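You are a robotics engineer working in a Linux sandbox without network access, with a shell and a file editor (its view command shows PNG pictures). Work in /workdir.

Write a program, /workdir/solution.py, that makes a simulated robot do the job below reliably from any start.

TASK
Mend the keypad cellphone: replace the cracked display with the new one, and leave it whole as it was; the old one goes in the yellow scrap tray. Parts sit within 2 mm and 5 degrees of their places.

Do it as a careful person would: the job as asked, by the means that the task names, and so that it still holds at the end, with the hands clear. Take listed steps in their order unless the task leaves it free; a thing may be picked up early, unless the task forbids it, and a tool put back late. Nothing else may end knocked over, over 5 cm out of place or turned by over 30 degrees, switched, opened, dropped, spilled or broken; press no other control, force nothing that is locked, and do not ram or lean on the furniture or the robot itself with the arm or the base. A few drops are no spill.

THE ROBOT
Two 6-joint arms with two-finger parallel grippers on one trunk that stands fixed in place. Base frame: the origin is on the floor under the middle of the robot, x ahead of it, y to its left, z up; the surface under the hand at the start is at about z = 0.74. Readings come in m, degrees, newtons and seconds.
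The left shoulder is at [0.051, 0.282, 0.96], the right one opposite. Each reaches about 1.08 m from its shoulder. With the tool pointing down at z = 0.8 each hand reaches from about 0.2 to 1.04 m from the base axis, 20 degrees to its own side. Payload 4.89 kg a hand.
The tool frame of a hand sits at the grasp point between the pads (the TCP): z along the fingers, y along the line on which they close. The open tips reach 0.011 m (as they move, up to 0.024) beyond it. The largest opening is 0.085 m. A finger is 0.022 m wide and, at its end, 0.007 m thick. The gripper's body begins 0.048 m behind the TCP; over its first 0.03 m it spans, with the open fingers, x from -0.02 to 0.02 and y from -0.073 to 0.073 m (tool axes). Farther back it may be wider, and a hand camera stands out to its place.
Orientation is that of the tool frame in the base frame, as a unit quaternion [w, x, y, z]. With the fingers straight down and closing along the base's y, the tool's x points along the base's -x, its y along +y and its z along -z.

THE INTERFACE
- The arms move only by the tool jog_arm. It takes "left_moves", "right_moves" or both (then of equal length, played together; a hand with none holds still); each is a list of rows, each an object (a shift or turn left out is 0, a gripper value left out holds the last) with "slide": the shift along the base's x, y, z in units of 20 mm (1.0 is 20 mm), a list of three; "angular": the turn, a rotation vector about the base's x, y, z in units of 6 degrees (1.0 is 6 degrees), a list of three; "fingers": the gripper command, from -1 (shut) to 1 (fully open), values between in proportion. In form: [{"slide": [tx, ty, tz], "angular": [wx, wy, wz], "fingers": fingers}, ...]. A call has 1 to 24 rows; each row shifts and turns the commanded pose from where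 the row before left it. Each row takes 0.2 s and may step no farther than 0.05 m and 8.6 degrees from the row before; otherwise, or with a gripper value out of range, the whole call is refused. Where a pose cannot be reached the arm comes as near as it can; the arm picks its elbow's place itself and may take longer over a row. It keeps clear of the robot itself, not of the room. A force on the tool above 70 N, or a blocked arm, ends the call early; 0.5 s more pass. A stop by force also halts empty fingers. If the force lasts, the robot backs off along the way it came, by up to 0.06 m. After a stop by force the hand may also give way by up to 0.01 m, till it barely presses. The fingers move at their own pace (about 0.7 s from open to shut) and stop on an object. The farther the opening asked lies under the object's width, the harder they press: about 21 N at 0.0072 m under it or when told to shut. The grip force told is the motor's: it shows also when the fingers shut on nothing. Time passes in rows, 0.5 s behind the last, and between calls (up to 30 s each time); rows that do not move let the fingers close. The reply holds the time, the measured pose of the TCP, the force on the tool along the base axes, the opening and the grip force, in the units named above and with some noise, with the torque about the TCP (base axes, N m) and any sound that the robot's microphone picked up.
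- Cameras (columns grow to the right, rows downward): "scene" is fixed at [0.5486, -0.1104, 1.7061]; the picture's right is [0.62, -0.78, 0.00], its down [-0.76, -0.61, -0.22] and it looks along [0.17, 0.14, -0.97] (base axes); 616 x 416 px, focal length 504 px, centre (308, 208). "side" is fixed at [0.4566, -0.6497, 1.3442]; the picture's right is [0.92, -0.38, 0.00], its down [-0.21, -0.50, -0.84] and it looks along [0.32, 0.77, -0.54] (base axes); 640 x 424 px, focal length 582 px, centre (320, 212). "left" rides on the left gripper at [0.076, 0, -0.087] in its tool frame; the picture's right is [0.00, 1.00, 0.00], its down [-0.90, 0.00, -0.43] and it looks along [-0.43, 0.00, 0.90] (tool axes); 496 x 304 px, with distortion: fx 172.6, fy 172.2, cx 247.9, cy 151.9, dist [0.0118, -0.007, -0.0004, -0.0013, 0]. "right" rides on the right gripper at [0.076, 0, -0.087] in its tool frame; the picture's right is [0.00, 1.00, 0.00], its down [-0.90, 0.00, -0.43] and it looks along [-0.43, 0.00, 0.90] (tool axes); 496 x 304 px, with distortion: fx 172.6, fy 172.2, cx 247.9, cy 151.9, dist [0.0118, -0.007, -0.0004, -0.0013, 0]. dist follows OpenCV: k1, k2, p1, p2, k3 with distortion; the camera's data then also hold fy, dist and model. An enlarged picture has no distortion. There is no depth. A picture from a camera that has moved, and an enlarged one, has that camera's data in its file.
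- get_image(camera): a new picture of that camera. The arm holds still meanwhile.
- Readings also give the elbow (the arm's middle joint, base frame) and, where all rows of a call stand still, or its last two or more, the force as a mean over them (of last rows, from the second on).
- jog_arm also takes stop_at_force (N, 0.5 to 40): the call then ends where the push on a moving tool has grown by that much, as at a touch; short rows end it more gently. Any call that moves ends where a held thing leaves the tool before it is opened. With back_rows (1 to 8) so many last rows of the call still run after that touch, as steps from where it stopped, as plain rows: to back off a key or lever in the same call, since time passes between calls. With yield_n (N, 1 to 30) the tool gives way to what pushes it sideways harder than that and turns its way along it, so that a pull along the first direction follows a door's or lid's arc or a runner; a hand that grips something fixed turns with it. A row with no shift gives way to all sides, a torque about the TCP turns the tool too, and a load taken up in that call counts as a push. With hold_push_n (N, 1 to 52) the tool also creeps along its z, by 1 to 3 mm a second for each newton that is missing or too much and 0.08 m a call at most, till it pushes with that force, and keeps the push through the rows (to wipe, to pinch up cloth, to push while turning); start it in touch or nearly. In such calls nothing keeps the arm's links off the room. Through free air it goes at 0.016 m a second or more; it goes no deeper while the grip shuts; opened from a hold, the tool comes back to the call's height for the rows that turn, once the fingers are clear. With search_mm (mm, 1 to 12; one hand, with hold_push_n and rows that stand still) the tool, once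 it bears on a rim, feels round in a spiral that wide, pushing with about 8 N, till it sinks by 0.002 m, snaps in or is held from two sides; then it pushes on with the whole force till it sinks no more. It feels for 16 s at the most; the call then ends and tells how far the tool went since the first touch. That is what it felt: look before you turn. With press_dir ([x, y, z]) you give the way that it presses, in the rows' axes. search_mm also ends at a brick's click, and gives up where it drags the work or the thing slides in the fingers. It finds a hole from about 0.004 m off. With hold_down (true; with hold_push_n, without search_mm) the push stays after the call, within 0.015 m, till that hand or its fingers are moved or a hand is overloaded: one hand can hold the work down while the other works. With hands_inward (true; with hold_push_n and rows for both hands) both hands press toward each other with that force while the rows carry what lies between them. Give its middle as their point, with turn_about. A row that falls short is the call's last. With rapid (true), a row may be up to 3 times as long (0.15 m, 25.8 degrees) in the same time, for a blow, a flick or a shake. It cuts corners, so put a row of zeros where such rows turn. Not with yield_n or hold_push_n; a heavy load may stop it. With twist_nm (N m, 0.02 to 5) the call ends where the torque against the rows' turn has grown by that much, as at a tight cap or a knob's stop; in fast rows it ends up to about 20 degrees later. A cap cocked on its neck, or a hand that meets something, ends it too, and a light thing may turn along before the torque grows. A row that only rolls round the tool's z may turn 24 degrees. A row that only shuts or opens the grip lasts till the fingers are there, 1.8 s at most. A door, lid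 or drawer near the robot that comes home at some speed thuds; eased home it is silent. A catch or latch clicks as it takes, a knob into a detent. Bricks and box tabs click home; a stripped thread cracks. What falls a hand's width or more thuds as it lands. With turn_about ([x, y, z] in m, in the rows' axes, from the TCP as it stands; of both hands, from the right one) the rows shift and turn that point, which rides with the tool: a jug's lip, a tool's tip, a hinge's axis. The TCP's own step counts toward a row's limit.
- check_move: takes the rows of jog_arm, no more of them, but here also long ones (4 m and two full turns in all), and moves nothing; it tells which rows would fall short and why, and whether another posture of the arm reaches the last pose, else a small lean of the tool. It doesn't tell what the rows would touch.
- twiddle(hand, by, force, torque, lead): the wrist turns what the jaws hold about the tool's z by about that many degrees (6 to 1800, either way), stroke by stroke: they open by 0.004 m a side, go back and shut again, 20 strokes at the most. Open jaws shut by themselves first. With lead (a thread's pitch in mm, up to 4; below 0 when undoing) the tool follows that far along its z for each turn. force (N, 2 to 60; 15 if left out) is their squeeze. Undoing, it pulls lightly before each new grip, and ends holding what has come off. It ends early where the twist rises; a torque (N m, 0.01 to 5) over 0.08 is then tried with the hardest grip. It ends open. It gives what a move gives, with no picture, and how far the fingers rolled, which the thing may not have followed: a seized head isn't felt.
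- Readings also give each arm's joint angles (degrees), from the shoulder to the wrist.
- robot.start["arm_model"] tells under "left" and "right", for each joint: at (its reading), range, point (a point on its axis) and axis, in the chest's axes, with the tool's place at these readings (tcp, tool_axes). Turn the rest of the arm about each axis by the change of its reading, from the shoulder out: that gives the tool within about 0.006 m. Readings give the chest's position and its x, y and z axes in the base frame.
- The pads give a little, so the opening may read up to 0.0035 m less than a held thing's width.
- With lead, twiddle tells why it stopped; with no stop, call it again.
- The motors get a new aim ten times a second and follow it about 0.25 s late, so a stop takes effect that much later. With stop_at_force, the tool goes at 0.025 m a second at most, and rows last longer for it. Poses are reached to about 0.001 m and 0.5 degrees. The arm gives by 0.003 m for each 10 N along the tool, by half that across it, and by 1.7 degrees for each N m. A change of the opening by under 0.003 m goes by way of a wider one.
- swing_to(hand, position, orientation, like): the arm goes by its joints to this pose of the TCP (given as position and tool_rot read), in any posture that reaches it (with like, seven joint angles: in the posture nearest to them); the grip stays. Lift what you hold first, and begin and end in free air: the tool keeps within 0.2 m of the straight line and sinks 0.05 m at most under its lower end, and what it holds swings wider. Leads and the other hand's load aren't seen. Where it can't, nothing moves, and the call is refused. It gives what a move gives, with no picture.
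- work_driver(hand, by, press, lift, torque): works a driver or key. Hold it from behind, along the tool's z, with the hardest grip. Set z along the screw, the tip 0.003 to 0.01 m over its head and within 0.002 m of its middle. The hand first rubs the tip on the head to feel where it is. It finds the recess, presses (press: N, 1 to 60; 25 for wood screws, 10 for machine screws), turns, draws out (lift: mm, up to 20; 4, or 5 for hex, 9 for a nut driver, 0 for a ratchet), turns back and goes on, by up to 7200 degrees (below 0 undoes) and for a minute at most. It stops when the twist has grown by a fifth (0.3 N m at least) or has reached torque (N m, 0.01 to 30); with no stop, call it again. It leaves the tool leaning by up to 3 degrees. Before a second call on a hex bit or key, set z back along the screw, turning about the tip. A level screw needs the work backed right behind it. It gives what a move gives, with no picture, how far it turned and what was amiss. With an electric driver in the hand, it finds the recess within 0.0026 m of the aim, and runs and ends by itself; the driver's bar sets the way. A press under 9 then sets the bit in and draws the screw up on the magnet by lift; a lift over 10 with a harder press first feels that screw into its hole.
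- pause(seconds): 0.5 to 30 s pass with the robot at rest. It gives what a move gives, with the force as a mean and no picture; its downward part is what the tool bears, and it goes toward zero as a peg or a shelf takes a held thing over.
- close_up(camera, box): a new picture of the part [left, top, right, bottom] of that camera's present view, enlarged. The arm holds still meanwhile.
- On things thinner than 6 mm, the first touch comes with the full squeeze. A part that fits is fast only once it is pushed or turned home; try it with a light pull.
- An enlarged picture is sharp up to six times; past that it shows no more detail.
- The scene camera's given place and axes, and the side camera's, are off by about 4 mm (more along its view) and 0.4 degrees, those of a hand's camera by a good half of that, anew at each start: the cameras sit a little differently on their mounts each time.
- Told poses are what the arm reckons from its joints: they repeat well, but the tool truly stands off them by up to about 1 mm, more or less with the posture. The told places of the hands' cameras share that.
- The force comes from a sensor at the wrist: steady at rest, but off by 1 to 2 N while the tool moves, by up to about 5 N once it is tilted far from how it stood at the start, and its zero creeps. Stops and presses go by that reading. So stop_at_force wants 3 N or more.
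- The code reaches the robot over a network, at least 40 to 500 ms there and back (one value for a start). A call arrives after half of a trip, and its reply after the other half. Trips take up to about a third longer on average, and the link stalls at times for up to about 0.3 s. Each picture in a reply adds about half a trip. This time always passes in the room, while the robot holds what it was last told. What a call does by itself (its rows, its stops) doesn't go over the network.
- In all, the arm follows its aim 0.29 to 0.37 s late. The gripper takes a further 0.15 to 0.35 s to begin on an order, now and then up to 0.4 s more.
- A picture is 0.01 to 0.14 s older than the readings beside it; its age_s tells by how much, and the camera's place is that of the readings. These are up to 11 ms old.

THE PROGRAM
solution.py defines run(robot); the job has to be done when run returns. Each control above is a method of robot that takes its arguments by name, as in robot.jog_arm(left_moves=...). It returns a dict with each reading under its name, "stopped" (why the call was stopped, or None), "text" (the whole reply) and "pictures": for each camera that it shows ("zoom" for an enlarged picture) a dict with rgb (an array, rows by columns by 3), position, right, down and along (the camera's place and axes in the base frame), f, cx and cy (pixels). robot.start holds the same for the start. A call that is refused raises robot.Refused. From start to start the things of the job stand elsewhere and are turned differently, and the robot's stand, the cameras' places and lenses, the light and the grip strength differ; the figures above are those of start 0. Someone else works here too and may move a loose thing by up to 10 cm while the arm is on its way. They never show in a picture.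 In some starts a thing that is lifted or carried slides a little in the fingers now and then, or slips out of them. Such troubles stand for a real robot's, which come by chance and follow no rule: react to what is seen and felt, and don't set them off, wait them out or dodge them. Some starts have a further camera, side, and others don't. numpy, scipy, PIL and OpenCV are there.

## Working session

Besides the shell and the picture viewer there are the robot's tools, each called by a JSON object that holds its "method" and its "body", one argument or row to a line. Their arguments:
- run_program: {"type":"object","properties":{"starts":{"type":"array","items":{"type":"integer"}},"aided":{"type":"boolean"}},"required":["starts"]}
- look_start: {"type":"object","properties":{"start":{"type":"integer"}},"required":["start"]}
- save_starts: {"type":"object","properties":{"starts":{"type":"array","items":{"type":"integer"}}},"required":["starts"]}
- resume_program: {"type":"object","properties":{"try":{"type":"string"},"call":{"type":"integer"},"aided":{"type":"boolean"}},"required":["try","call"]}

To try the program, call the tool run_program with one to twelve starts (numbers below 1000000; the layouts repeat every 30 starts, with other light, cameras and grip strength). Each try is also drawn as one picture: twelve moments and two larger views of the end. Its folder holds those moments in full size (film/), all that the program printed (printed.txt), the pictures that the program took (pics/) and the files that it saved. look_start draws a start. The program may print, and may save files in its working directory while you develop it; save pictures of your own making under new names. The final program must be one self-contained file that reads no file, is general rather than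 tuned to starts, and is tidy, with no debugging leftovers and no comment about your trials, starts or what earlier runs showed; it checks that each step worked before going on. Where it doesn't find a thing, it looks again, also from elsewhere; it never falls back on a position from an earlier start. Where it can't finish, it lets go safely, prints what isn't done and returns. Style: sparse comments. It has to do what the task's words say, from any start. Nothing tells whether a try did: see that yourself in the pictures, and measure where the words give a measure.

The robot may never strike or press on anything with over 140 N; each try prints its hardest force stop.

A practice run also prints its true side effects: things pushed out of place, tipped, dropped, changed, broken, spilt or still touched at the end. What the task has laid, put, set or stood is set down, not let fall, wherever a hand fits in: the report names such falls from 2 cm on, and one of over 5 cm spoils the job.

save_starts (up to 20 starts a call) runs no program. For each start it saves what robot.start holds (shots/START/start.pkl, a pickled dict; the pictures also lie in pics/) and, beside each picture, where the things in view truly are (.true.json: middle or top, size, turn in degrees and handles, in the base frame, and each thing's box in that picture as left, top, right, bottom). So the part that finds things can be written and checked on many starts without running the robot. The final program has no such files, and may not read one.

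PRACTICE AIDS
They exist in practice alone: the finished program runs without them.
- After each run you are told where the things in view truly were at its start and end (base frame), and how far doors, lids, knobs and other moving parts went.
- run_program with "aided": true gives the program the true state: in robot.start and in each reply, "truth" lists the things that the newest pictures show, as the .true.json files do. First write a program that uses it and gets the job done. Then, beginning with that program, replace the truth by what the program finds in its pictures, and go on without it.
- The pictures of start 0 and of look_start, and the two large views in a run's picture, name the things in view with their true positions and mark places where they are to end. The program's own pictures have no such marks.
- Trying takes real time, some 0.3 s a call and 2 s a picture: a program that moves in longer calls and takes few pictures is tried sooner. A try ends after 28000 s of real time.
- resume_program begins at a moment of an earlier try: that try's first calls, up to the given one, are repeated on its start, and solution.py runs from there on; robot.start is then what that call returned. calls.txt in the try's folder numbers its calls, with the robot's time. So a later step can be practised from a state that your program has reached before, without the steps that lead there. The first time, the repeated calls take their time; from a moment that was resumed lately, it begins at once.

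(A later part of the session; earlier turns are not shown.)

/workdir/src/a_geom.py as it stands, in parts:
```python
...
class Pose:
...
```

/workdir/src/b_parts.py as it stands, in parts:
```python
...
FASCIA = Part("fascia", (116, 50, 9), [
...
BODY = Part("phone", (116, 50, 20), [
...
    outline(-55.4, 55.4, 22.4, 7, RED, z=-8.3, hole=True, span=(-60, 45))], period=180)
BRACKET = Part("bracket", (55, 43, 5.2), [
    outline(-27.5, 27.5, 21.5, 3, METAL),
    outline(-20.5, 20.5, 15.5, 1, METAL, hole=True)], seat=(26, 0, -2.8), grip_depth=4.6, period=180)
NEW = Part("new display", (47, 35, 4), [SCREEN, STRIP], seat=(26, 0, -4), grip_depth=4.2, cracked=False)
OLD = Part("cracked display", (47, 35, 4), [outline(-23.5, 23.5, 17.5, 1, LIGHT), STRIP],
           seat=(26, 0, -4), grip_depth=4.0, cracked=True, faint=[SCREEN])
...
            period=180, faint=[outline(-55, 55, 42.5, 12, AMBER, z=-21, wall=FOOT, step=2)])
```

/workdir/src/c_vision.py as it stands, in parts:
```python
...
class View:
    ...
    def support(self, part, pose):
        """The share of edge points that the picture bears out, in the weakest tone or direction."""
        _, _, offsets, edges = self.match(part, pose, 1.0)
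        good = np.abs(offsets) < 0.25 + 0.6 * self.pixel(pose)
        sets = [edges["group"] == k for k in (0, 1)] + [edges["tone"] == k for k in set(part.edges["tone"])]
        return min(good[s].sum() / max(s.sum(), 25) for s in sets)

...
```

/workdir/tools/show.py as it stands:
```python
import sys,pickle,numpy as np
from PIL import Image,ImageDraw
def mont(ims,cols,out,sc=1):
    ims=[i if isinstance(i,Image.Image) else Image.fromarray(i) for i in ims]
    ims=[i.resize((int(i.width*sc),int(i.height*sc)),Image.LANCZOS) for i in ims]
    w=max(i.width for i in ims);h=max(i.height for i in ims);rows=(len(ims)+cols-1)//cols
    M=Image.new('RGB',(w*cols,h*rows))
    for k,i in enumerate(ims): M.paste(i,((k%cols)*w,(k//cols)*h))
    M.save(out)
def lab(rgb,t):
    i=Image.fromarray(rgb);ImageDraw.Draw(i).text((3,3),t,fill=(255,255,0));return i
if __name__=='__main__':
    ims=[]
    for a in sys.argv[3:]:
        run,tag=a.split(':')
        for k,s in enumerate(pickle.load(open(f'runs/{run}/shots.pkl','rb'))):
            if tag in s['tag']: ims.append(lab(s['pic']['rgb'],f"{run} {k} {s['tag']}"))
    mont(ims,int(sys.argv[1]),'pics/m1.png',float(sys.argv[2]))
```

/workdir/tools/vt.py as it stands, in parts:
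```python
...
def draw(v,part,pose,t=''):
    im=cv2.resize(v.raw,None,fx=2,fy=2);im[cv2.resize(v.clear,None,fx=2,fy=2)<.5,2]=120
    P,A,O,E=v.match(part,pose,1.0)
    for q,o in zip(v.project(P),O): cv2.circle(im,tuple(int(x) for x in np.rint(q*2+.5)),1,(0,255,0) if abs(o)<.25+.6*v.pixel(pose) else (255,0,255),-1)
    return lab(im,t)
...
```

```bash
cd /workdir && cut -c1-200 runs/018_start1/log.txt | awk '$1>=62 && $1<=112' | grep -v "keypad mid\|repair mat" ; grep -h "calibrated\|height\|seat error\|heard" runs/018_start*/log.txt | cut -c1-200
cat > tools/views.py <<'E'
from vt import *
P={p.name:p for p in (FASCIA,BODY,BRACKET,NEW,OLD,TRAY)}
def load(run): return pickle.load(open(f'runs/{run}/views.pkl','rb'))
def remake(d):
    v=View(d['pic'],Pose(d['cam'][0],rot=d['cam'][1]),d['blockers']);v.raw=d['pic']['rgb'];return v,P[d['part']],Pose(d['guess'][0],rot=d['guess'][1]),Pose(d['pose'][0],rot=d['pose'][1])
if __name__=='__main__':
    ims=[]
    for a in sys.argv[3:]:
        run,sel=a.split(':');V=load(run)
        for k in ([k for k,d in enumerate(V) if not d['ok']] if sel=='bad' else range(len(V)) if sel=='' else map(int,sel.split(','))):
            v,part,g,p=remake(V[k]);ims.append(draw(v,part,p,f"{run} #{k} call {V[k]['call']} {part.name} {V[k]['ok']} {v.support(part,p):.2f}"))
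    mont(ims,int(sys.argv[1]),'pics/m1.png',float(sys.argv[2]))
E
```

```text
  62       . r 79.4 [796.5  25.2 817.6] [ 0.   -0.23 -0.23] f [-0.7, -0.7, -1.1] w 0.0851 0.0
  63    view 6 phone OK support 1.00 <[755.    25.12  37.03] r[ 0.01 -0.01 -0.15]>
  63   locate -> <[755.    25.12  37.03] r[ 0.01 -0.01 -0.15]>
  63   free_spots bracket
  65       . r 81.3 [755.3  25.3 906.3] [ 0.   -0.34 -0.34] f [0.4, -0.7, 0.2] w 0.0851 0.1
  70       . r 83.5 [765.1 134.9 905.9] [-0.11 -0.11  0.23] f [-0.5, -0.1, -0.2] w 0.0851 0.1
  75   free_spots -> [<[850.71 -85.13   5.2 ] r[ 0.    0.   -0.15]>, <[ 852.55 -145.14    5.2 ] r[ 0.    0.   -0.15]>]
  75   pick bracket <[850.71 -85.13   5.2 ] r[ 0.    0.   -0.15]>
  77    locate bracket
  79        . r 86.2 [780.8  24.6 818.2] [ 0.    0.   -0.34] f [-0.1, 0.0, -0.2] w 0.0851 0.0
  80     view 7 bracket OK support 0.98 <[781.36  24.79  33.52] r[-0.05  0.34 -0.15]>
  80    locate -> <[781.36  24.79  33.52] r[-0.05  0.34 -0.15]>
  81       . r 88.0 [780.8  24.7 818.2] [ 0.    0.   -0.34] f [0.0, -0.3, 0.3] w 0.049 0.1
  82       . r 89.7 [781.6  24.8 804.5] [ 0.    0.   -0.34] f [0.2, -0.1, -0.5] w 0.049 0.0
  82    settle <[781.36  24.79  57.9 ] r[ 0.    0.   -0.15]> (0.7, 0.3, 1, 1, 1, 0.3)
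  83       . r 92.8 [781.4  24.8 797. ] [ 0.    0.   -0.34] f [0.1, 0.0, 0.1] w 0.049 0.1
  84       . r 94.3 [781.3  24.8 797.1] [0.   0.   0.23] f [-0.2, -0.1, 0.1] w 0.0429 33.6
  85       . r 96.6 [781.3  24.9 804.2] [0.   0.   0.23] f [-0.3, -0.4, -1.0] w 0.0429 33.4
  85    TRUE display bracket [0.781, 0.025, 0.784] 0.0 0
  86       . r 97.7 [781.3  24.7 812.1] [0.   0.   0.23] f [-0.3, 0.0, -0.5] w 0.0429 33.8
  86    TRUE display bracket [0.781, 0.025, 0.792] 0.0 0
  86   grip <[  0.06  -0.01 -17.32] r[-0.05  0.34 -0.38]>
  86   lay <[850.71 -85.13   5.2 ] r[ 0.    0.   -0.15]>
  87       . r 100.8 [850.6 -85.  811.9] [ 0.   -0.34  0.23] f [0.0, 0.5, -0.5] w 0.0429 33.8
  87    TRUE display bracket [0.85, -0.085, 0.791] 0.0 0
  87    check_grip
  88     view 8 bracket OK support 0.94 <[850.9  -84.83  47.9 ] r[-0.15 -0.52 -0.15]>
  88    grip <[  0.19   0.17 -17.74] r[-0.15 -0.17 -0.38]>
  88    lower <[850.71 -85.13   5.2 ] r[ 0.    0.   -0.15]> 5
  89        . r 103.1 [850.4 -84.9 793.2] [0.   0.11 0.23] f [-0.2, -0.1, -0.5] w 0.0331 0.1 stopped in row 8 (right hand): the held thing left the tool; the commanded pose is now the measured one
  89     TRUE display bracket [0.85, -0.095, 0.749] 0.0 0
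  89  PRINT Trouble: the bracket is not in the fingers.
  89  recover
  90      . r 104.8 [850.4 -85.  818.4] [0.   0.11 0.23] f [0.1, -0.2, -0.1] w 0.0331 0.1
  90  take_off bracket
  90   free_spots bracket
  92       . r 107.1 [755.1  25.3 906.3] [0.   0.   0.23] f [-0.5, -0.4, -0.2] w 0.0851 0.0
  96   free_spots -> [<[ 852.4  -201.14    5.2 ] r[ 0.    0.   -0.15]>]
  96   pick bracket <[ 852.4  -201.14    5.2 ] r[ 0.    0.   -0.15]>
  98    locate bracket
 100        . r 109.3 [781.3  25.3 818.1] [-0.11  0.34 -0.34] f [-0.3, -0.2, 0.1] w 0.0851 0.0
 101     view 9 bracket NO support 0.44 <[783.18  21.57  29.2 ] r[-0.09  0.47 -0.14]>
 102     view 10 bracket NO support 0.53 <[785.57  21.53  29.7 ] r[-0.94  3.49 -0.44]>
 102     scan bracket
 104         . r 111.6 [754.8  25.  906.2] [0.   0.11 0.23] f [0.5, -0.4, 0.1] w 0.0851 0.1
 106      view 11 bracket NO support 0.31 <[750.96  26.63   0.59] r[-12.89 -16.44 -95.63]>
 107      view 12 bracket NO support 0.19 <[720.95 144.86  12.99] r[-13.05  -9.15  -1.43]>
 108      view 13 bracket NO support 0.34 <[748.88  26.8   11.13] r[-15.22 -23.66 -95.8 ]>
 110      view 14 bracket NO support 0.51 <[783.99  20.65  30.82] r[-0.83  7.2  -0.5 ]>
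 111      view 15 bracket OK support 0.60 <[721.01 -62.78  43.16] r[-2.86 -0.36 -0.04]>
 111     scan -> <[721.01 -62.78  43.16] r[-2.86 -0.36 -0.04]>
  31    calibrated [ 1.98  2.04 -1.35  0.06 -0.47  0.1 ] <[755.17  24.99  36.  ] r[-0.09  0.11 -0.13]> [np.float64(1.0), np.float64(1.0), np.float64(1.0), np.float64(1.0), np.float64(1.0)] 746.2615384
  49       . r 59.7 [755.3  24.9 803.8] [ 0.    0.   -0.23] f [-0.2, -0.1, -0.1] w 0.0502 34.4 heard: pop
 252   height new display 0.9193202859392926
 258   seat error new display <[-0.53 -0.37 -0.  ] r[-0.19  0.15 -0.04]>
 280   height bracket 0.09955543218703156
 286   seat error bracket <[-0.36  0.06  0.53] r[-0.08  0.56 -0.13]>
 308       . r 338.3 [754.6  25.  796.8] [ 0.23 -0.46 -0.23] f [1.8, 1.3, 0.0] w 0.0502 36.2 heard: snap stopped in row 10 (right hand): the force on the tool changed by as much as was asked; the comm
 308   height fascia -0.19435838247658666
 316   seat error fascia <[ 0.24 -0.14  0.07] r[-0.11  0.31  0.03]>
  28    calibrated [-2.62 -4.86 -0.18  0.3  -0.33  0.17] <[605.33  24.48  36.  ] r[-0.1   0.1   0.02]> [np.float64(1.0), np.float64(1.0), np.float64(0.99), np.float64(1.0), np.float64(1.0)] 745.774358
  43       . r 57.8 [605.3  24.6 802.6] [-0.11 -0.23 -0.11] f [0.0, -0.6, -0.2] w 0.0499 20.7 heard: pop
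 148   height new display 1.9933757978556486
 156   height new display 1.8373644056207254
 166   height new display 1.8551326668248578
 177   height new display 2.078908965458851
 183   seat error new display <[0.13 0.28 0.42] r[-0.1   0.16  0.21]>
 211   height bracket -0.22591603566995389
 217   seat error bracket <[-0.57 -0.06  0.09] r[-0.08  0.44 -0.03]>
 239       . r 325.7 [604.9  24.5 796.1] [ 0.11 -0.46 -0.11] f [0.9, 0.4, -1.8] w 0.0499 20.5 heard: snap stopped in row 10 (right hand): the force on the tool changed by as much as was asked; the com
 239   height fascia -0.31291989878846493
 247   seat error fascia <[-0.07  0.03 -0.03] r[-0.17  0.26 -0.01]>
```

```bash
cd /workdir && cut -c1-160 runs/018_start1/log.txt | awk '$1>=112 && $1<=185' | grep "view\|PRINT\|scan" ; cut -c1-170 runs/018_start13/log.txt | awk '$1>=130 && $1<=157' | grep -v "keypad mid\|repair mat" ; python3 tools/views.py 4 .45 018_start1:9,15,16,17,18,19,20,21,22,23,24,25
```

```text
 114     view 16 bracket NO support 0.09 <[716.18 -63.55  50.31] r[-2.86 -0.36 -1.22]>
 115     view 17 bracket NO support 0.51 <[713.86 -74.93  33.28] r[ 0.03 -2.05 -0.06]>
 115     scan bracket
 119      view 18 bracket NO support 0.34 <[752.21  25.51  -5.76] r[ -1.63 -26.92 -92.72]>
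 120      view 19 bracket NO support 0.20 <[725.37 153.92  -3.57] r[-6.79 -6.27 -0.68]>
 121      view 20 bracket NO support 0.31 <[750.43  26.78   2.06] r[-13.34 -16.6  -95.85]>
 123      view 21 bracket NO support 0.51 <[780.27  20.91  32.42] r[-1.45  8.32 -0.97]>
 124      view 22 bracket OK support 0.60 <[720.71 -62.46  43.92] r[-2.61 -0.23 -0.12]>
 124     scan -> <[720.71 -62.46  43.92] r[-2.61 -0.23 -0.12]>
 127     view 23 bracket NO support 0.09 <[718.93 -64.34  43.93] r[-2.64 -0.24 -1.6 ]>
 128     view 24 bracket NO support 0.21 <[702.99 -64.97  58.77] r[ 13.83  11.99 -89.36]>
 128     scan bracket
 132      view 25 bracket NO support 0.32 <[750.54  26.87   0.91] r[-12.83 -16.61 -95.63]>
 133      view 26 bracket NO support 0.17 <[725.13 153.93  -3.96] r[-7.37 -7.96 -0.35]>
 134      view 27 bracket NO support 0.33 <[749.95  22.3    2.75] r[ 15.37  12.74 -82.92]>
 136      view 28 bracket NO support 0.51 <[783.67  20.89  31.18] r[-0.92  6.82 -0.52]>
 137      view 29 bracket OK support 0.61 <[720.61 -62.5   43.2 ] r[-3.04 -0.44 -0.04]>
 137     scan -> <[720.61 -62.5   43.2 ] r[-3.04 -0.44 -0.04]>
 140     view 30 bracket NO support 0.09 <[703.62 -60.17  60.14] r[-3.08 10.66 -3.14]>
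 141     view 31 bracket NO support 0.52 <[713.78 -74.71  33.08] r[ 0.06 -2.24  0.02]>
 141     scan bracket
 145      view 32 bracket NO support 0.33 <[749.94  22.35   4.15] r[ 17.18  12.56 -82.6 ]>
 146      view 33 bracket NO support 0.41 <[748.32  21.25  12.37] r[ 41.53   3.07 -83.28]>
 147      view 34 bracket NO support 0.17 <[725.6  154.02  -3.67] r[-7.24 -8.58 -0.47]>
 149      view 35 bracket NO support 0.51 <[784.28  21.08  31.08] r[-0.77  6.84 -0.52]>
 150      view 36 bracket OK support 0.60 <[720.87 -62.16  43.99] r[-2.64 -0.21 -0.15]>
 150     scan -> <[720.87 -62.16  43.99] r[-2.64 -0.21 -0.15]>
 150  PRINT Trouble: the bracket can't be made out.
 161     view 37 bracket NO support 0.03 <[722.31 -58.9   43.97] r[ -2.65   0.24 -19.48]>
 162     view 38 bracket NO support 0.32 <[707.49 -78.97  46.11] r[  3.01 -28.9  -92.68]>
 162     scan bracket
 166      view 39 bracket NO support 0.37 <[751.75  23.26  -1.9 ] r[  0.69  -1.73 -90.28]>
 167      view 40 bracket NO support 0.17 <[725.16 154.    -4.04] r[-7.02 -8.66 -0.47]>
 168      view 41 bracket NO support 0.35 <[749.36  22.41   4.14] r[ 16.81  12.95 -82.59]>
 170      view 42 bracket NO support 0.52 <[783.63  21.13  31.09] r[-0.99  7.19 -0.7 ]>
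 171      view 43 bracket NO support 0.33 <[ 773.73 -182.36   36.5 ] r[-2.19  1.67 -1.67]>
 172      view 44 bracket NO support 0.27 <[ 725.6  -193.94   25.54] r[-3.21 -0.21  0.25]>
 176      view 45 bracket OK support 1.00 <[849.77 -96.78   4.95] r[-0.16  0.16  0.01]>
 176     scan -> <[849.77 -96.78   4.95] r[-0.16  0.16  0.01]>
 179     view 46 bracket OK support 1.00 <[850.9  -95.21   4.97] r[-0.12  0.08 -0.05]>
 130     view 17 new display OK support 1.00 <[570.32 144.43  12.2 ] r[-0.08  0.02  0.01]>
 130    locate -> <[570.32 144.43  12.2 ] r[-0.08  0.02  0.01]>
 131       . r 175.2 [570.3 144.6 817.9] [-0.23 -0.23 -0.11] f [-0.3, -0.5, 0.4] w 0.0416 0.1
 132       . r 178.0 [570.4 144.9 783.5] [-0.23 -0.23 -0.11] f [-0.2, 0.6, 0.4] w 0.0416 0.1
 132    settle <[570.32 144.43  37.54] r[0.   0.   0.01]> (0.7, 0.3, 1, 1, 1, 0.3)
 133        . r 179.6 [571.3 144.  783.2] [ 0.23  0.23 -0.11] f [-0.6, -0.3, -0.1] w 0.0416 0.2
 134        . r 181.2 [569.6 144.  783.6] [ 0.23  0.23 -0.11] f [-0.5, 0.4, -0.3] w 0.0416 0.0
 135        . r 182.7 [570.1 144.5 783.5] [ 0.23  0.23 -0.11] f [0.1, 0.1, -0.4] w 0.0416 0.0
 136       . r 185.7 [570.3 144.8 777.1] [-0.23 -0.23 -0.11] f [-0.3, -0.3, 0.3] w 0.0416 0.0
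 137       . r 187.3 [570.3 144.7 776.3] [-0.23 -0.23 -0.11] f [-0.5, -0.2, 0.3] w 0.0347 20.7
 137    TRUE new display [0.57, 0.145, 0.757] 0.0 2
 138       . r 189.9 [570.2 145.  783.2] [-0.23 -0.23 -0.11] f [-0.3, -0.2, 0.0] w 0.0347 20.6
 138    TRUE new display [0.57, 0.145, 0.763] 0.0 2
 139       . r 191.7 [570.2 144.8 810.7] [-0.23 -0.11 -0.11] f [0.3, 0.2, -0.1] w 0.0347 21.0
 139    TRUE new display [0.57, 0.145, 0.791] 0.0 2
 139   grip <[ -0.05  -0.19 -18.33] r[0.15 0.25 0.13]>
 139   locate phone
 141       . r 195.2 [647.2  24.5 811.4] [-0.23 -0.23 -0.11] f [-0.5, 0.6, -0.4] w 0.0347 21.1
 141    TRUE new display [0.647, 0.025, 0.792] 0.0 2
 142    view 18 phone OK support 1.00 <[605.12  24.49  36.87] r[0.   0.23 0.03]>
 142   locate -> <[605.12  24.49  36.87] r[0.   0.23 0.03]>
 143      . r 196.8 [631.2  24.8 811.1] [-0.23 -0.11 -0.11] f [0.5, -0.4, -0.5] w 0.0347 20.3
 143   TRUE new display [0.631, 0.025, 0.791] 0.0 2
 143   check_grip
 144    view 19 new display OK support 1.00 <[631.47  24.87  47.59] r[ 1.29  0.05 -0.13]>
 144   grip <[  0.24   0.15 -17.74] r[ 1.52  0.16 -0.02]>
 144   lower <[631.12  24.51  32.  ] r[0.   0.   0.03]> 4.5 (0.2, 0.2, 1, 1, 1, 0.425531914893617)
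 145       . r 198.8 [631.2  25.  800.1] [-1.49 -0.34  0.23] f [-0.5, 0.3, 0.2] w 0.0347 20.7
 145    TRUE new display [0.631, 0.025, 0.781] 0.0 0
 145    settle <[630.84  24.83  54.23] r[-1.52 -0.16  0.05]> (0.2, 0.2, 1, 1, 1, 0.425531914893617)
 146        . r 200.4 [631.2  25.  800. ] [-1.49 -0.34  0.23] f [-0.2, 0.3, 0.2] w 0.0347 20.7
 146     TRUE new display [0.631, 0.025, 0.78] 0.0 0
 147        . r 202.0 [631.   24.9 799.8] [-1.49 -0.34  0.23] f [-0.8, 0.2, 0.0] w 0.0347 21.1
 148       . r 203.9 [631.3  24.6 797.5] [-1.49 -0.34  0.23] f [0.1, -0.3, 0.8] w 0.0347 20.7 stopped in row 6 (right hand): the force on the tool changed by as much as w
 148    TRUE new display [0.631, 0.025, 0.778] 0.0 0
 148   lower -> 1.9933757978556486
 148   height new display 1.9933757978556486
 149      . r 205.4 [631.1  24.7 810. ] [-1.49 -0.34  0.23] f [0.0, 0.5, -0.2] w 0.0347 20.7
 149   TRUE new display [0.631, 0.025, 0.79] 0.0 0
 149   locate phone
 151       . r 206.9 [646.4  25.2 810.2] [-1.49 -0.34  0.23] f [-0.1, -0.2, -0.1] w 0.0347 20.6
 151    TRUE new display [0.646, 0.025, 0.791] 0.0 0
 152    TRUE new display [0.646, 0.025, 0.79] 0.0 0
 152    view 20 phone OK support 1.00 <[605.28  24.84  36.75] r[0.01 0.21 0.01]>
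 152   locate -> <[605.28  24.84  36.75] r[0.01 0.21 0.01]>
 153      . r 208.6 [631.1  25.4 810.5] [-1.49 -0.34  0.23] f [-0.2, -0.8, 0.0] w 0.0347 21.1
 153   TRUE new display [0.631, 0.026, 0.791] 0.0 0
 153   check_grip
 154    view 21 new display OK support 1.00 <[631.39  25.04  47.04] r[ 0.17 -0.1   0.27]>
 154   grip <[  0.19   0.09 -17.69] r[1.66 0.24 0.04]>
 154   lower <[631.28  24.84  32.  ] r[0.   0.   0.01]> 4.5 (0.2, 0.2, 1, 1, 1, 0.425531914893617)
 155       . r 210.6 [631.2  25.3 800.2] [-1.6  -0.34 -0.23] f [0.3, -0.3, 0.0] w 0.0347 20.8
 155    TRUE new display [0.631, 0.026, 0.78] 0.0 0
 155    settle <[631.02  25.26  54.19] r[-1.66 -0.24 -0.03]> (0.2, 0.2, 1, 1, 1, 0.425531914893617)
 156       . r 212.9 [631.2  25.7 797.3] [-1.49 -0.34 -0.23] f [0.0, 0.1, 0.8] w 0.0347 21.0 stopped in row 8 (right hand): the force on the tool changed by as much as wa
 156    TRUE new display [0.631, 0.026, 0.778] 0.0 0
 156   lower -> 1.8373644056207254
 156   height new display 1.8373644056207254
 157      . r 214.3 [631.2  25.4 809.9] [-1.6  -0.34 -0.23] f [-0.6, -0.4, -0.5] w 0.0347 21.0
 157   TRUE new display [0.631, 0.025, 0.79] 0.0 0
 157   locate phone
```

View /workdir/pics/m1.png

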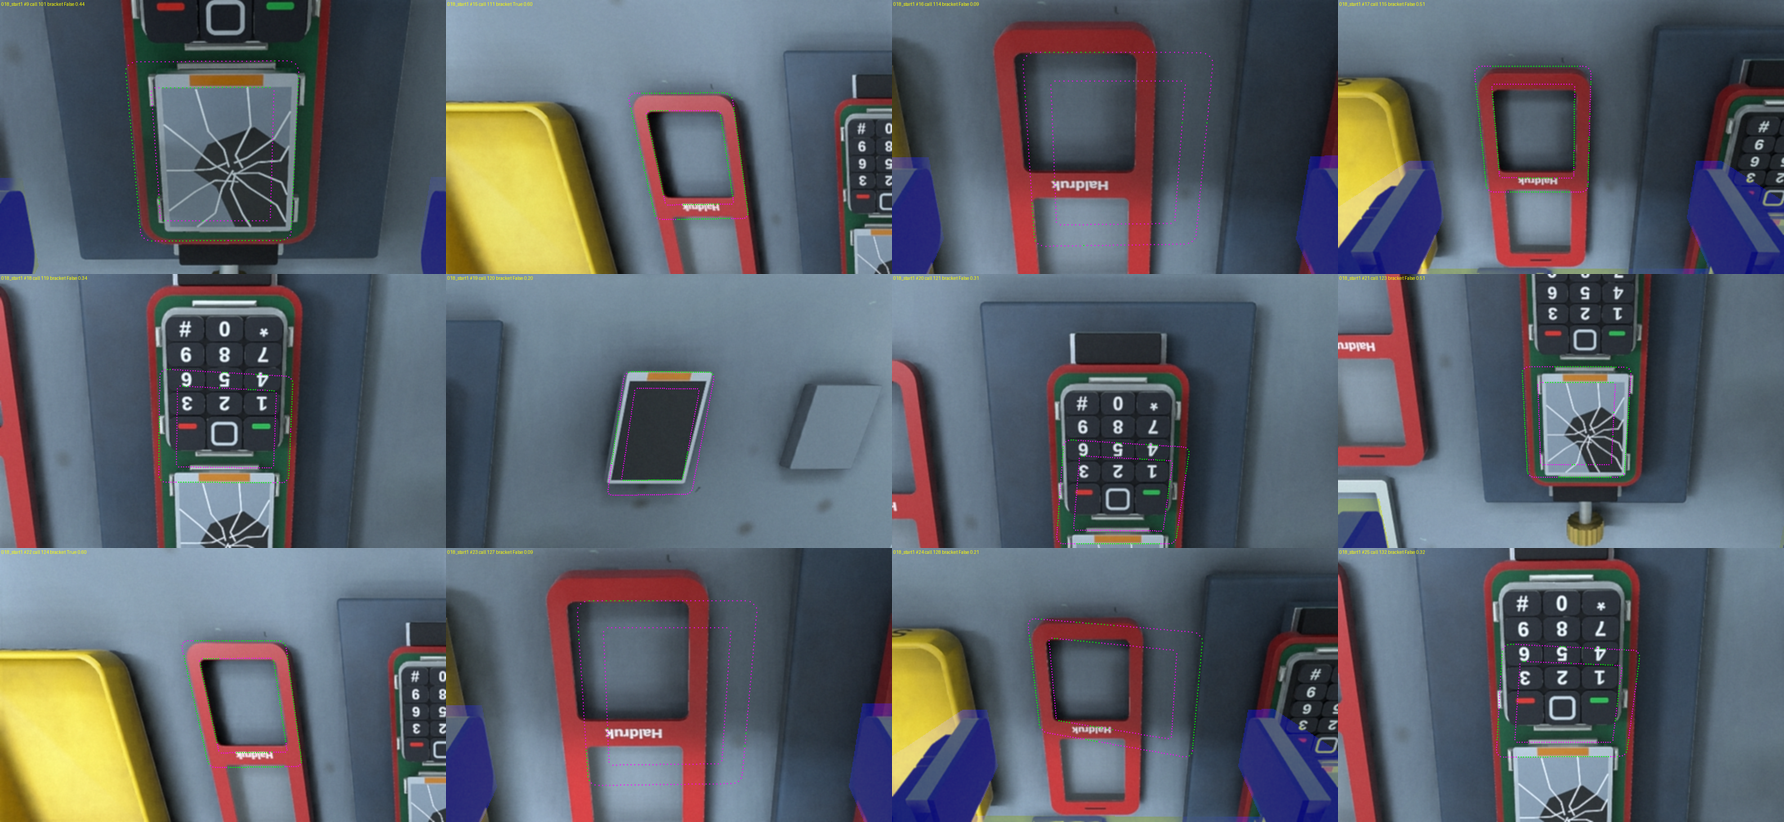

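```bash
cd /workdir && ls && cat build.py && cat src/a_geom.py src/b_parts.py
```

```text
aided1.py
build.py
lib0.py
pics
runs
shots
solution.py
src
start0
tools
import sys
s=''.join(open(f'src/{n}.py').read() for n in ('a_geom','b_parts','c_vision','d_arm','e_job'))
if 'final' in sys.argv: s=''.join(l for l in s.splitlines(True) if '#DEBUG' not in l)
else: s+=open('src/z_debug.py').read()+''.join(open(f).read() for f in sys.argv[1:])
open('solution.py','w').write(s);compile(s,'solution.py','exec');print(len(s.splitlines()),'lines')
"""Replace the cracked display of a clamped keypad phone. Lengths are in mm, angles in degrees."""
import contextlib
import itertools

import cv2
import numpy as np
from scipy.spatial.transform import Rotation

UP = np.array([0.0, 0.0, 1.0])


def unit(v):
    return v / np.linalg.norm(v, axis=-1, keepdims=True)


def turn(rotvec):
    return Rotation.from_rotvec(rotvec, degrees=True).as_matrix()


def rotvec(rot):
    return Rotation.from_matrix(rot).as_rotvec(degrees=True)


def wrap(angle, period=360):
    return (angle + period / 2) % period - period / 2


def corners(xs, ys, zs):
    return np.array([[x, y, z] for x in xs for y in ys for z in zs], float)


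class Pose:
    def __init__(self, at=(0, 0, 0), yaw=0.0, rot=None):
        self.at = np.array(at, float)
        self.rot = turn(yaw * UP) if rot is None else rot
        self.yaw = np.degrees(np.arctan2(self.rot[1, 0], self.rot[0, 0]))
        self.tilt = np.degrees(np.arccos(np.clip(self.rot[2, 2], -1, 1)))
        self.z = self.at[2]

    def __call__(self, points):
        return np.asarray(points, float) @ self.rot.T + self.at

    def __mul__(self, other):
        return Pose(self(other.at), rot=self.rot @ other.rot)

    def inverse(self):
        return Pose(-self.at @ self.rot, rot=self.rot.T)

    def moved(self, shift, twist=(0, 0, 0)):
        return Pose(self.at + shift, rot=turn(twist) @ self.rot)

    def level(self, z):
        return Pose([*self.at[:2], z], self.yaw)

    def gap(self, other):
        return np.linalg.norm((self.at - other.at)[:2])


# Heights count from the mat. A part's frame is the middle of its top face, x away from the keys.
RED, AMBER, LIGHT, METAL = range(4)
TOP, FOOT = 1, -1
EDGE = np.dtype([("point", float, 3), ("normal", float, 3), ("tone", int), ("wall", int), ("group", int)])


def outline(near, far, half_width, radius, tone, z=0.0, hole=False, wall=0, span=(-np.inf, np.inf), step=1.0):
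    """Edge points of a rounded rectangle; the tone falls along their normals."""
    hubs = np.array([[1, 1, 0], [-1, 1, 0], [-1, -1, 0], [1, -1, 0]]) * [(far - near) / 2 - radius, half_width - radius, 0]
    hubs += [(near + far) / 2, 0, z]
    edges = []
    for k in range(4):
        count = int(np.linalg.norm(hubs[k] - hubs[k - 1]) / step) + 1
        marks = [(hub, 90 * k) for hub in np.linspace(hubs[k - 1], hubs[k], count)]
        marks += [(hubs[k], 90 * k + a) for a in np.linspace(0, 90, int(1.6 * radius / step) + 1)[1:-1]]
        for hub, angle in marks:
            out = turn(angle * UP)[:, 0]
            edges.append((hub + radius * out, -out if hole else out, tone, wall, abs(out[0]) > 0.7))
    return np.array([e for e in edges if span[0] < e[0][0] < span[1]], EDGE)


class Part:
    def __init__(self, name, size, outlines, seat=(0, 0, 0), grip_depth=0.0, period=360, cracked=None, faint=()):
        self.name, self.grip_depth, self.period, self.cracked = name, grip_depth, period, cracked
        self.length, self.width, self.height = size
        self.bold, self.edges = np.concatenate(outlines), np.concatenate([*outlines, *faint])
        self.seat = Pose(seat)
        self.box = corners([-0.5, 0.5], [-0.5, 0.5], [-1, 0]) * size


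STRIP = outline(-23.2, -20.3, 9, 0.5, AMBER, span=(-23, 0), step=0.6)
SCREEN = outline(-20, 22, 16, 1, LIGHT, hole=True)
FASCIA = Part("fascia", (116, 50, 9), [
    outline(-58, 58, 25, 9, RED, wall=TOP),
    outline(-50.6, -6.5, 19, 4.5, RED, hole=True, wall=TOP),
    outline(4, 47.6, 17, 2, RED, hole=True, wall=TOP)], grip_depth=6.5)
BODY = Part("phone", (116, 50, 20), [
    outline(-57.9, 57.9, 25, 9, RED, z=-9, wall=TOP, span=(-60, 45)),
    outline(-55.4, 55.4, 22.4, 7, RED, z=-8.3, hole=True, span=(-60, 45))], period=180)
BRACKET = Part("bracket", (55, 43, 5.2), [
    outline(-27.5, 27.5, 21.5, 3, METAL),
    outline(-20.5, 20.5, 15.5, 1, METAL, hole=True)], seat=(26, 0, -2.8), grip_depth=4.6, period=180)
NEW = Part("new display", (47, 35, 4), [SCREEN, STRIP], seat=(26, 0, -4), grip_depth=4.2, cracked=False)
OLD = Part("cracked display", (47, 35, 4), [outline(-23.5, 23.5, 17.5, 1, LIGHT), STRIP],
           seat=(26, 0, -4), grip_depth=4.0, cracked=True, faint=[SCREEN])
TRAY = Part("scrap tray", (110, 85, 22), [outline(-55, 55, 42.5, 12, AMBER, wall=TOP, step=2)],
            period=180, faint=[outline(-55, 55, 42.5, 12, AMBER, z=-21, wall=FOOT, step=2)])
```

```bash
cd /workdir && cat src/c_vision.py
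```

```text
def robust_solve(rows, offsets, scale, drift, spread):
    """Least squares that discounts outliers, with a soft pull that undoes the drift from a guess."""
    step = np.zeros(len(drift))
    for _ in range(6):
        weight = 4 / (1 + ((offsets - rows @ step) / scale) ** 2)
        pull = 1 / (spread ** 2 + (drift + step) ** 2)
        step = np.linalg.solve(rows.T * weight @ rows + np.diag(pull), rows.T * weight @ offsets - pull * drift)
    return step


def motion_rows(points, across, pivot):
    return np.hstack([across, np.radians(np.cross(points - pivot, across))])


class View:
    def __init__(self, picture, camera, blockers=()):
        self.camera, self.f = camera, picture["f"]
        self.centre = np.array([picture["cx"], picture["cy"]]) - 0.5
        self.rgb = cv2.GaussianBlur(np.float32(picture["rgb"]), (0, 0), 0.8)
        r, g, b = cv2.split(self.rgb)
        self.tones = cv2.merge([r - g, g - b, self.rgb.min(axis=2), 3 * (np.minimum(r, g) - 0.7 * b)])
        self.clear = np.ones(r.shape, np.float32)
        for blocker in blockers:
            cv2.fillConvexPoly(self.clear, cv2.convexHull(np.int32(self.project(blocker))), 0)

    def project(self, points):
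        local = self.camera.inverse()(points)
        return np.float32(local[..., :2] / np.maximum(local[..., 2:], 1) * self.f + self.centre)

    def sample(self, image, points):
        return cv2.remap(image, self.project(points), None, cv2.INTER_LINEAR)

    def shows(self, points):
        return self.sample(self.clear, points) > 0.99

    def frame(self, points):
        """The pixel box round these points, or None if they are out of the picture."""
        pixels, size = self.project(points), self.clear.shape[::-1]
        low, high = np.clip(pixels.min(axis=0), 0, size), np.clip(pixels.max(axis=0), 0, size)
        return [int(v) for v in (*low, *high)] if min(high - low) > 12 else None

    def search(self, part, centre, half, count=3, cell=1.5):
        """Likely level poses of a part near a centre, best first."""
        points = plane_grid(centre, half, cell)
        tones, shown = self.sample(self.tones, points), cv2.erode(np.uint8(self.shows(points)), None)
        slopes = -np.stack(np.gradient(tones, axis=(0, 1)), axis=-1)
        slopes *= shown[..., None, None] / (np.linalg.norm(slopes, axis=-1, keepdims=True) + 5)
        radius = int(np.hypot(part.length, part.width) / 2 / cell) + 1
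        yaws, scores = np.arange(-part.period / 2, part.period / 2, 5), []
        for yaw in yaws:
            rot, score = turn(yaw * UP), 0
            for tone in set(part.bold["tone"]):
                edges = part.bold[part.bold["tone"] == tone]
                cells = np.rint((edges["point"] @ rot.T)[:, :2] / cell).astype(int) + radius
                kernel = np.zeros((2 * radius + 1, 2 * radius + 1, 2), np.float32)
                np.add.at(kernel, tuple(cells.T), (edges["normal"] @ rot.T)[:, :2] / len(part.bold))
                score += sum(cv2.filter2D(slopes[:, :, tone, k], -1, kernel[..., k], borderType=cv2.BORDER_CONSTANT)
                             for k in (0, 1))
            scores.append(score)
        best, which, found = np.max(scores, axis=0), np.argmax(scores, axis=0), []
        while len(found) < count and best.max() > 0.15:
            peak = np.unravel_index(best.argmax(), best.shape)
            found.append(Pose(points[peak], yaws[which[peak]]))
            found[-1].score = best[peak]  #DEBUG
            best[np.linalg.norm(points - points[peak], axis=-1) < 15] = 0
        return found

    def match(self, part, pose, reach):
        """The model's edges in view, each with its offset to the picture's edge (nan for none)."""
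        points, normals = pose(part.edges["point"]), part.edges["normal"] @ pose.rot.T
        rays = points - self.camera.at
        across = unit(np.cross(rays, np.cross(pose.rot[:, 2], normals)))
        pixel = self.pixel(pose)
        span = int(reach / pixel) + 3
        probes = points[:, None] + np.arange(-span, span + 1)[:, None] * pixel * across[:, None]
        each = np.arange(len(points))
        profile = self.sample(self.tones, probes)[each, :, part.edges["tone"]]
        shown = self.shows(probes)
        fall = (profile[:, :-2] - profile[:, 2:]) * (shown[:, :-2] & shown[:, 2:])
        peak = fall[:, 1:-1].argmax(axis=1) + 1
        before, top, after = (fall[each, peak + k] for k in (-1, 0, 1))
        offsets = pixel * (peak + 1 - span + (after - before) / np.maximum(4 * top - 2 * before - 2 * after, 1e-6))
        offsets[top < np.maximum(np.maximum(before, after), 5)] = np.nan
        on_silhouette = part.edges["wall"] * np.sum(rays * normals, axis=1) >= 0
        use = shown[:, span - 2] & shown[:, span + 2] & on_silhouette
        return points[use], across[use], offsets[use], part.edges[use]

    def pixel(self, pose):
        return max(self.camera.inverse()(pose.at)[2], 50) / self.f

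    def fit(self, part, guess, slack=0.5):
        """The pose near a guess that best explains the edges; slack is the doubt in height and tilt."""
        pose = guess
        for reach in (6, 5, 4, 3, 3, 2, 2, 1.5, 1, 1, 0.6):
            points, across, offsets, _ = self.match(part, pose, reach)
            hit = np.isfinite(offsets)
            drift = np.r_[pose.at - guess.at, rotvec(pose.rot @ guess.rot.T)]
            loose = slack if reach < 5 else 0.02
            step = robust_solve(motion_rows(points, across, pose.at)[hit], offsets[hit], reach / 4,
                                drift, np.array([10, 10, loose, loose, loose, 10]))
            pose = pose.moved(step[:3], step[3:])
        return pose

    def support(self, part, pose):
        """The share of edge points that the picture bears out, in the weakest tone or direction."""
        _, _, offsets, edges = self.match(part, pose, 1.0)
        good = np.abs(offsets) < 0.25 + 0.6 * self.pixel(pose)
        sets = [edges["group"] == k for k in (0, 1)] + [edges["tone"] == k for k in set(part.edges["tone"])]
        return min(good[s].sum() / max(s.sum(), 25) for s in sets)

    def roughness(self, pose):
        screen = self.sample(self.tones, pose(plane_grid(0, (15, 12), 0.5)))[..., LIGHT]
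        return np.abs(cv2.GaussianBlur(screen, (0, 0), 0.7) - cv2.GaussianBlur(screen, (0, 0), 3)).mean()

    def recognise(self, part, guess, slack=0.5):
        pose = self.fit(part, guess, slack)
        if self.support(part, pose) < 0.55 or part.cracked not in (None, self.roughness(pose) > 3):
            return None
        return pose

    def free_spots(self, part, phone, cell=2):
        """Bare places on the mat with room for a part and the fingers, best first."""
        points = phone.level(0)(plane_grid(0, (130, 270), cell))
        rgb, shown = self.sample(self.rgb, points) + 5, self.shows(points)
        hue = rgb / rgb.sum(axis=2, keepdims=True)
        slope = np.hypot(*np.gradient(cv2.GaussianBlur(np.log(rgb.sum(axis=2)), (0, 0), 0.6)))
        busy = ~shown | (slope > 0.055) | (np.linalg.norm(hue - np.median(hue[shown], axis=0), axis=2) > 0.035)
        _, labels, stats, _ = cv2.connectedComponentsWithStats(np.uint8(busy))
        busy &= stats[:, 2:4].max(axis=1)[labels] * cell > 14
        self.busy, self.top = busy, rgb  #DEBUG
        room = cell * cv2.distanceTransform(np.pad(np.uint8(~busy), 1), cv2.DIST_L2, 3)[1:-1, 1:-1]
        room = cv2.erode(room, np.ones((part.length // cell, (part.width + 24) // cell), np.uint8))
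        cost = np.where(room > 0, 0.1 * np.linalg.norm(points - phone(part.seat.at), axis=2) - np.minimum(room, 14), np.inf)
        spots = []
        while len(spots) < 4 and np.isfinite(cost.min()):
            spot = points[np.unravel_index(cost.argmin(), cost.shape)]
            spots.append(Pose(spot + part.height * UP, phone.yaw))
            cost[np.linalg.norm(points - spot, axis=2) < 60] = np.inf
        return spots


def plane_grid(centre, half, cell):
    xs, ys = (np.arange(-h, h + cell, cell) for h in half)
    return np.stack(np.meshgrid(xs, ys, [0.0], indexing="ij"), axis=-1)[:, :, 0] + centre
```

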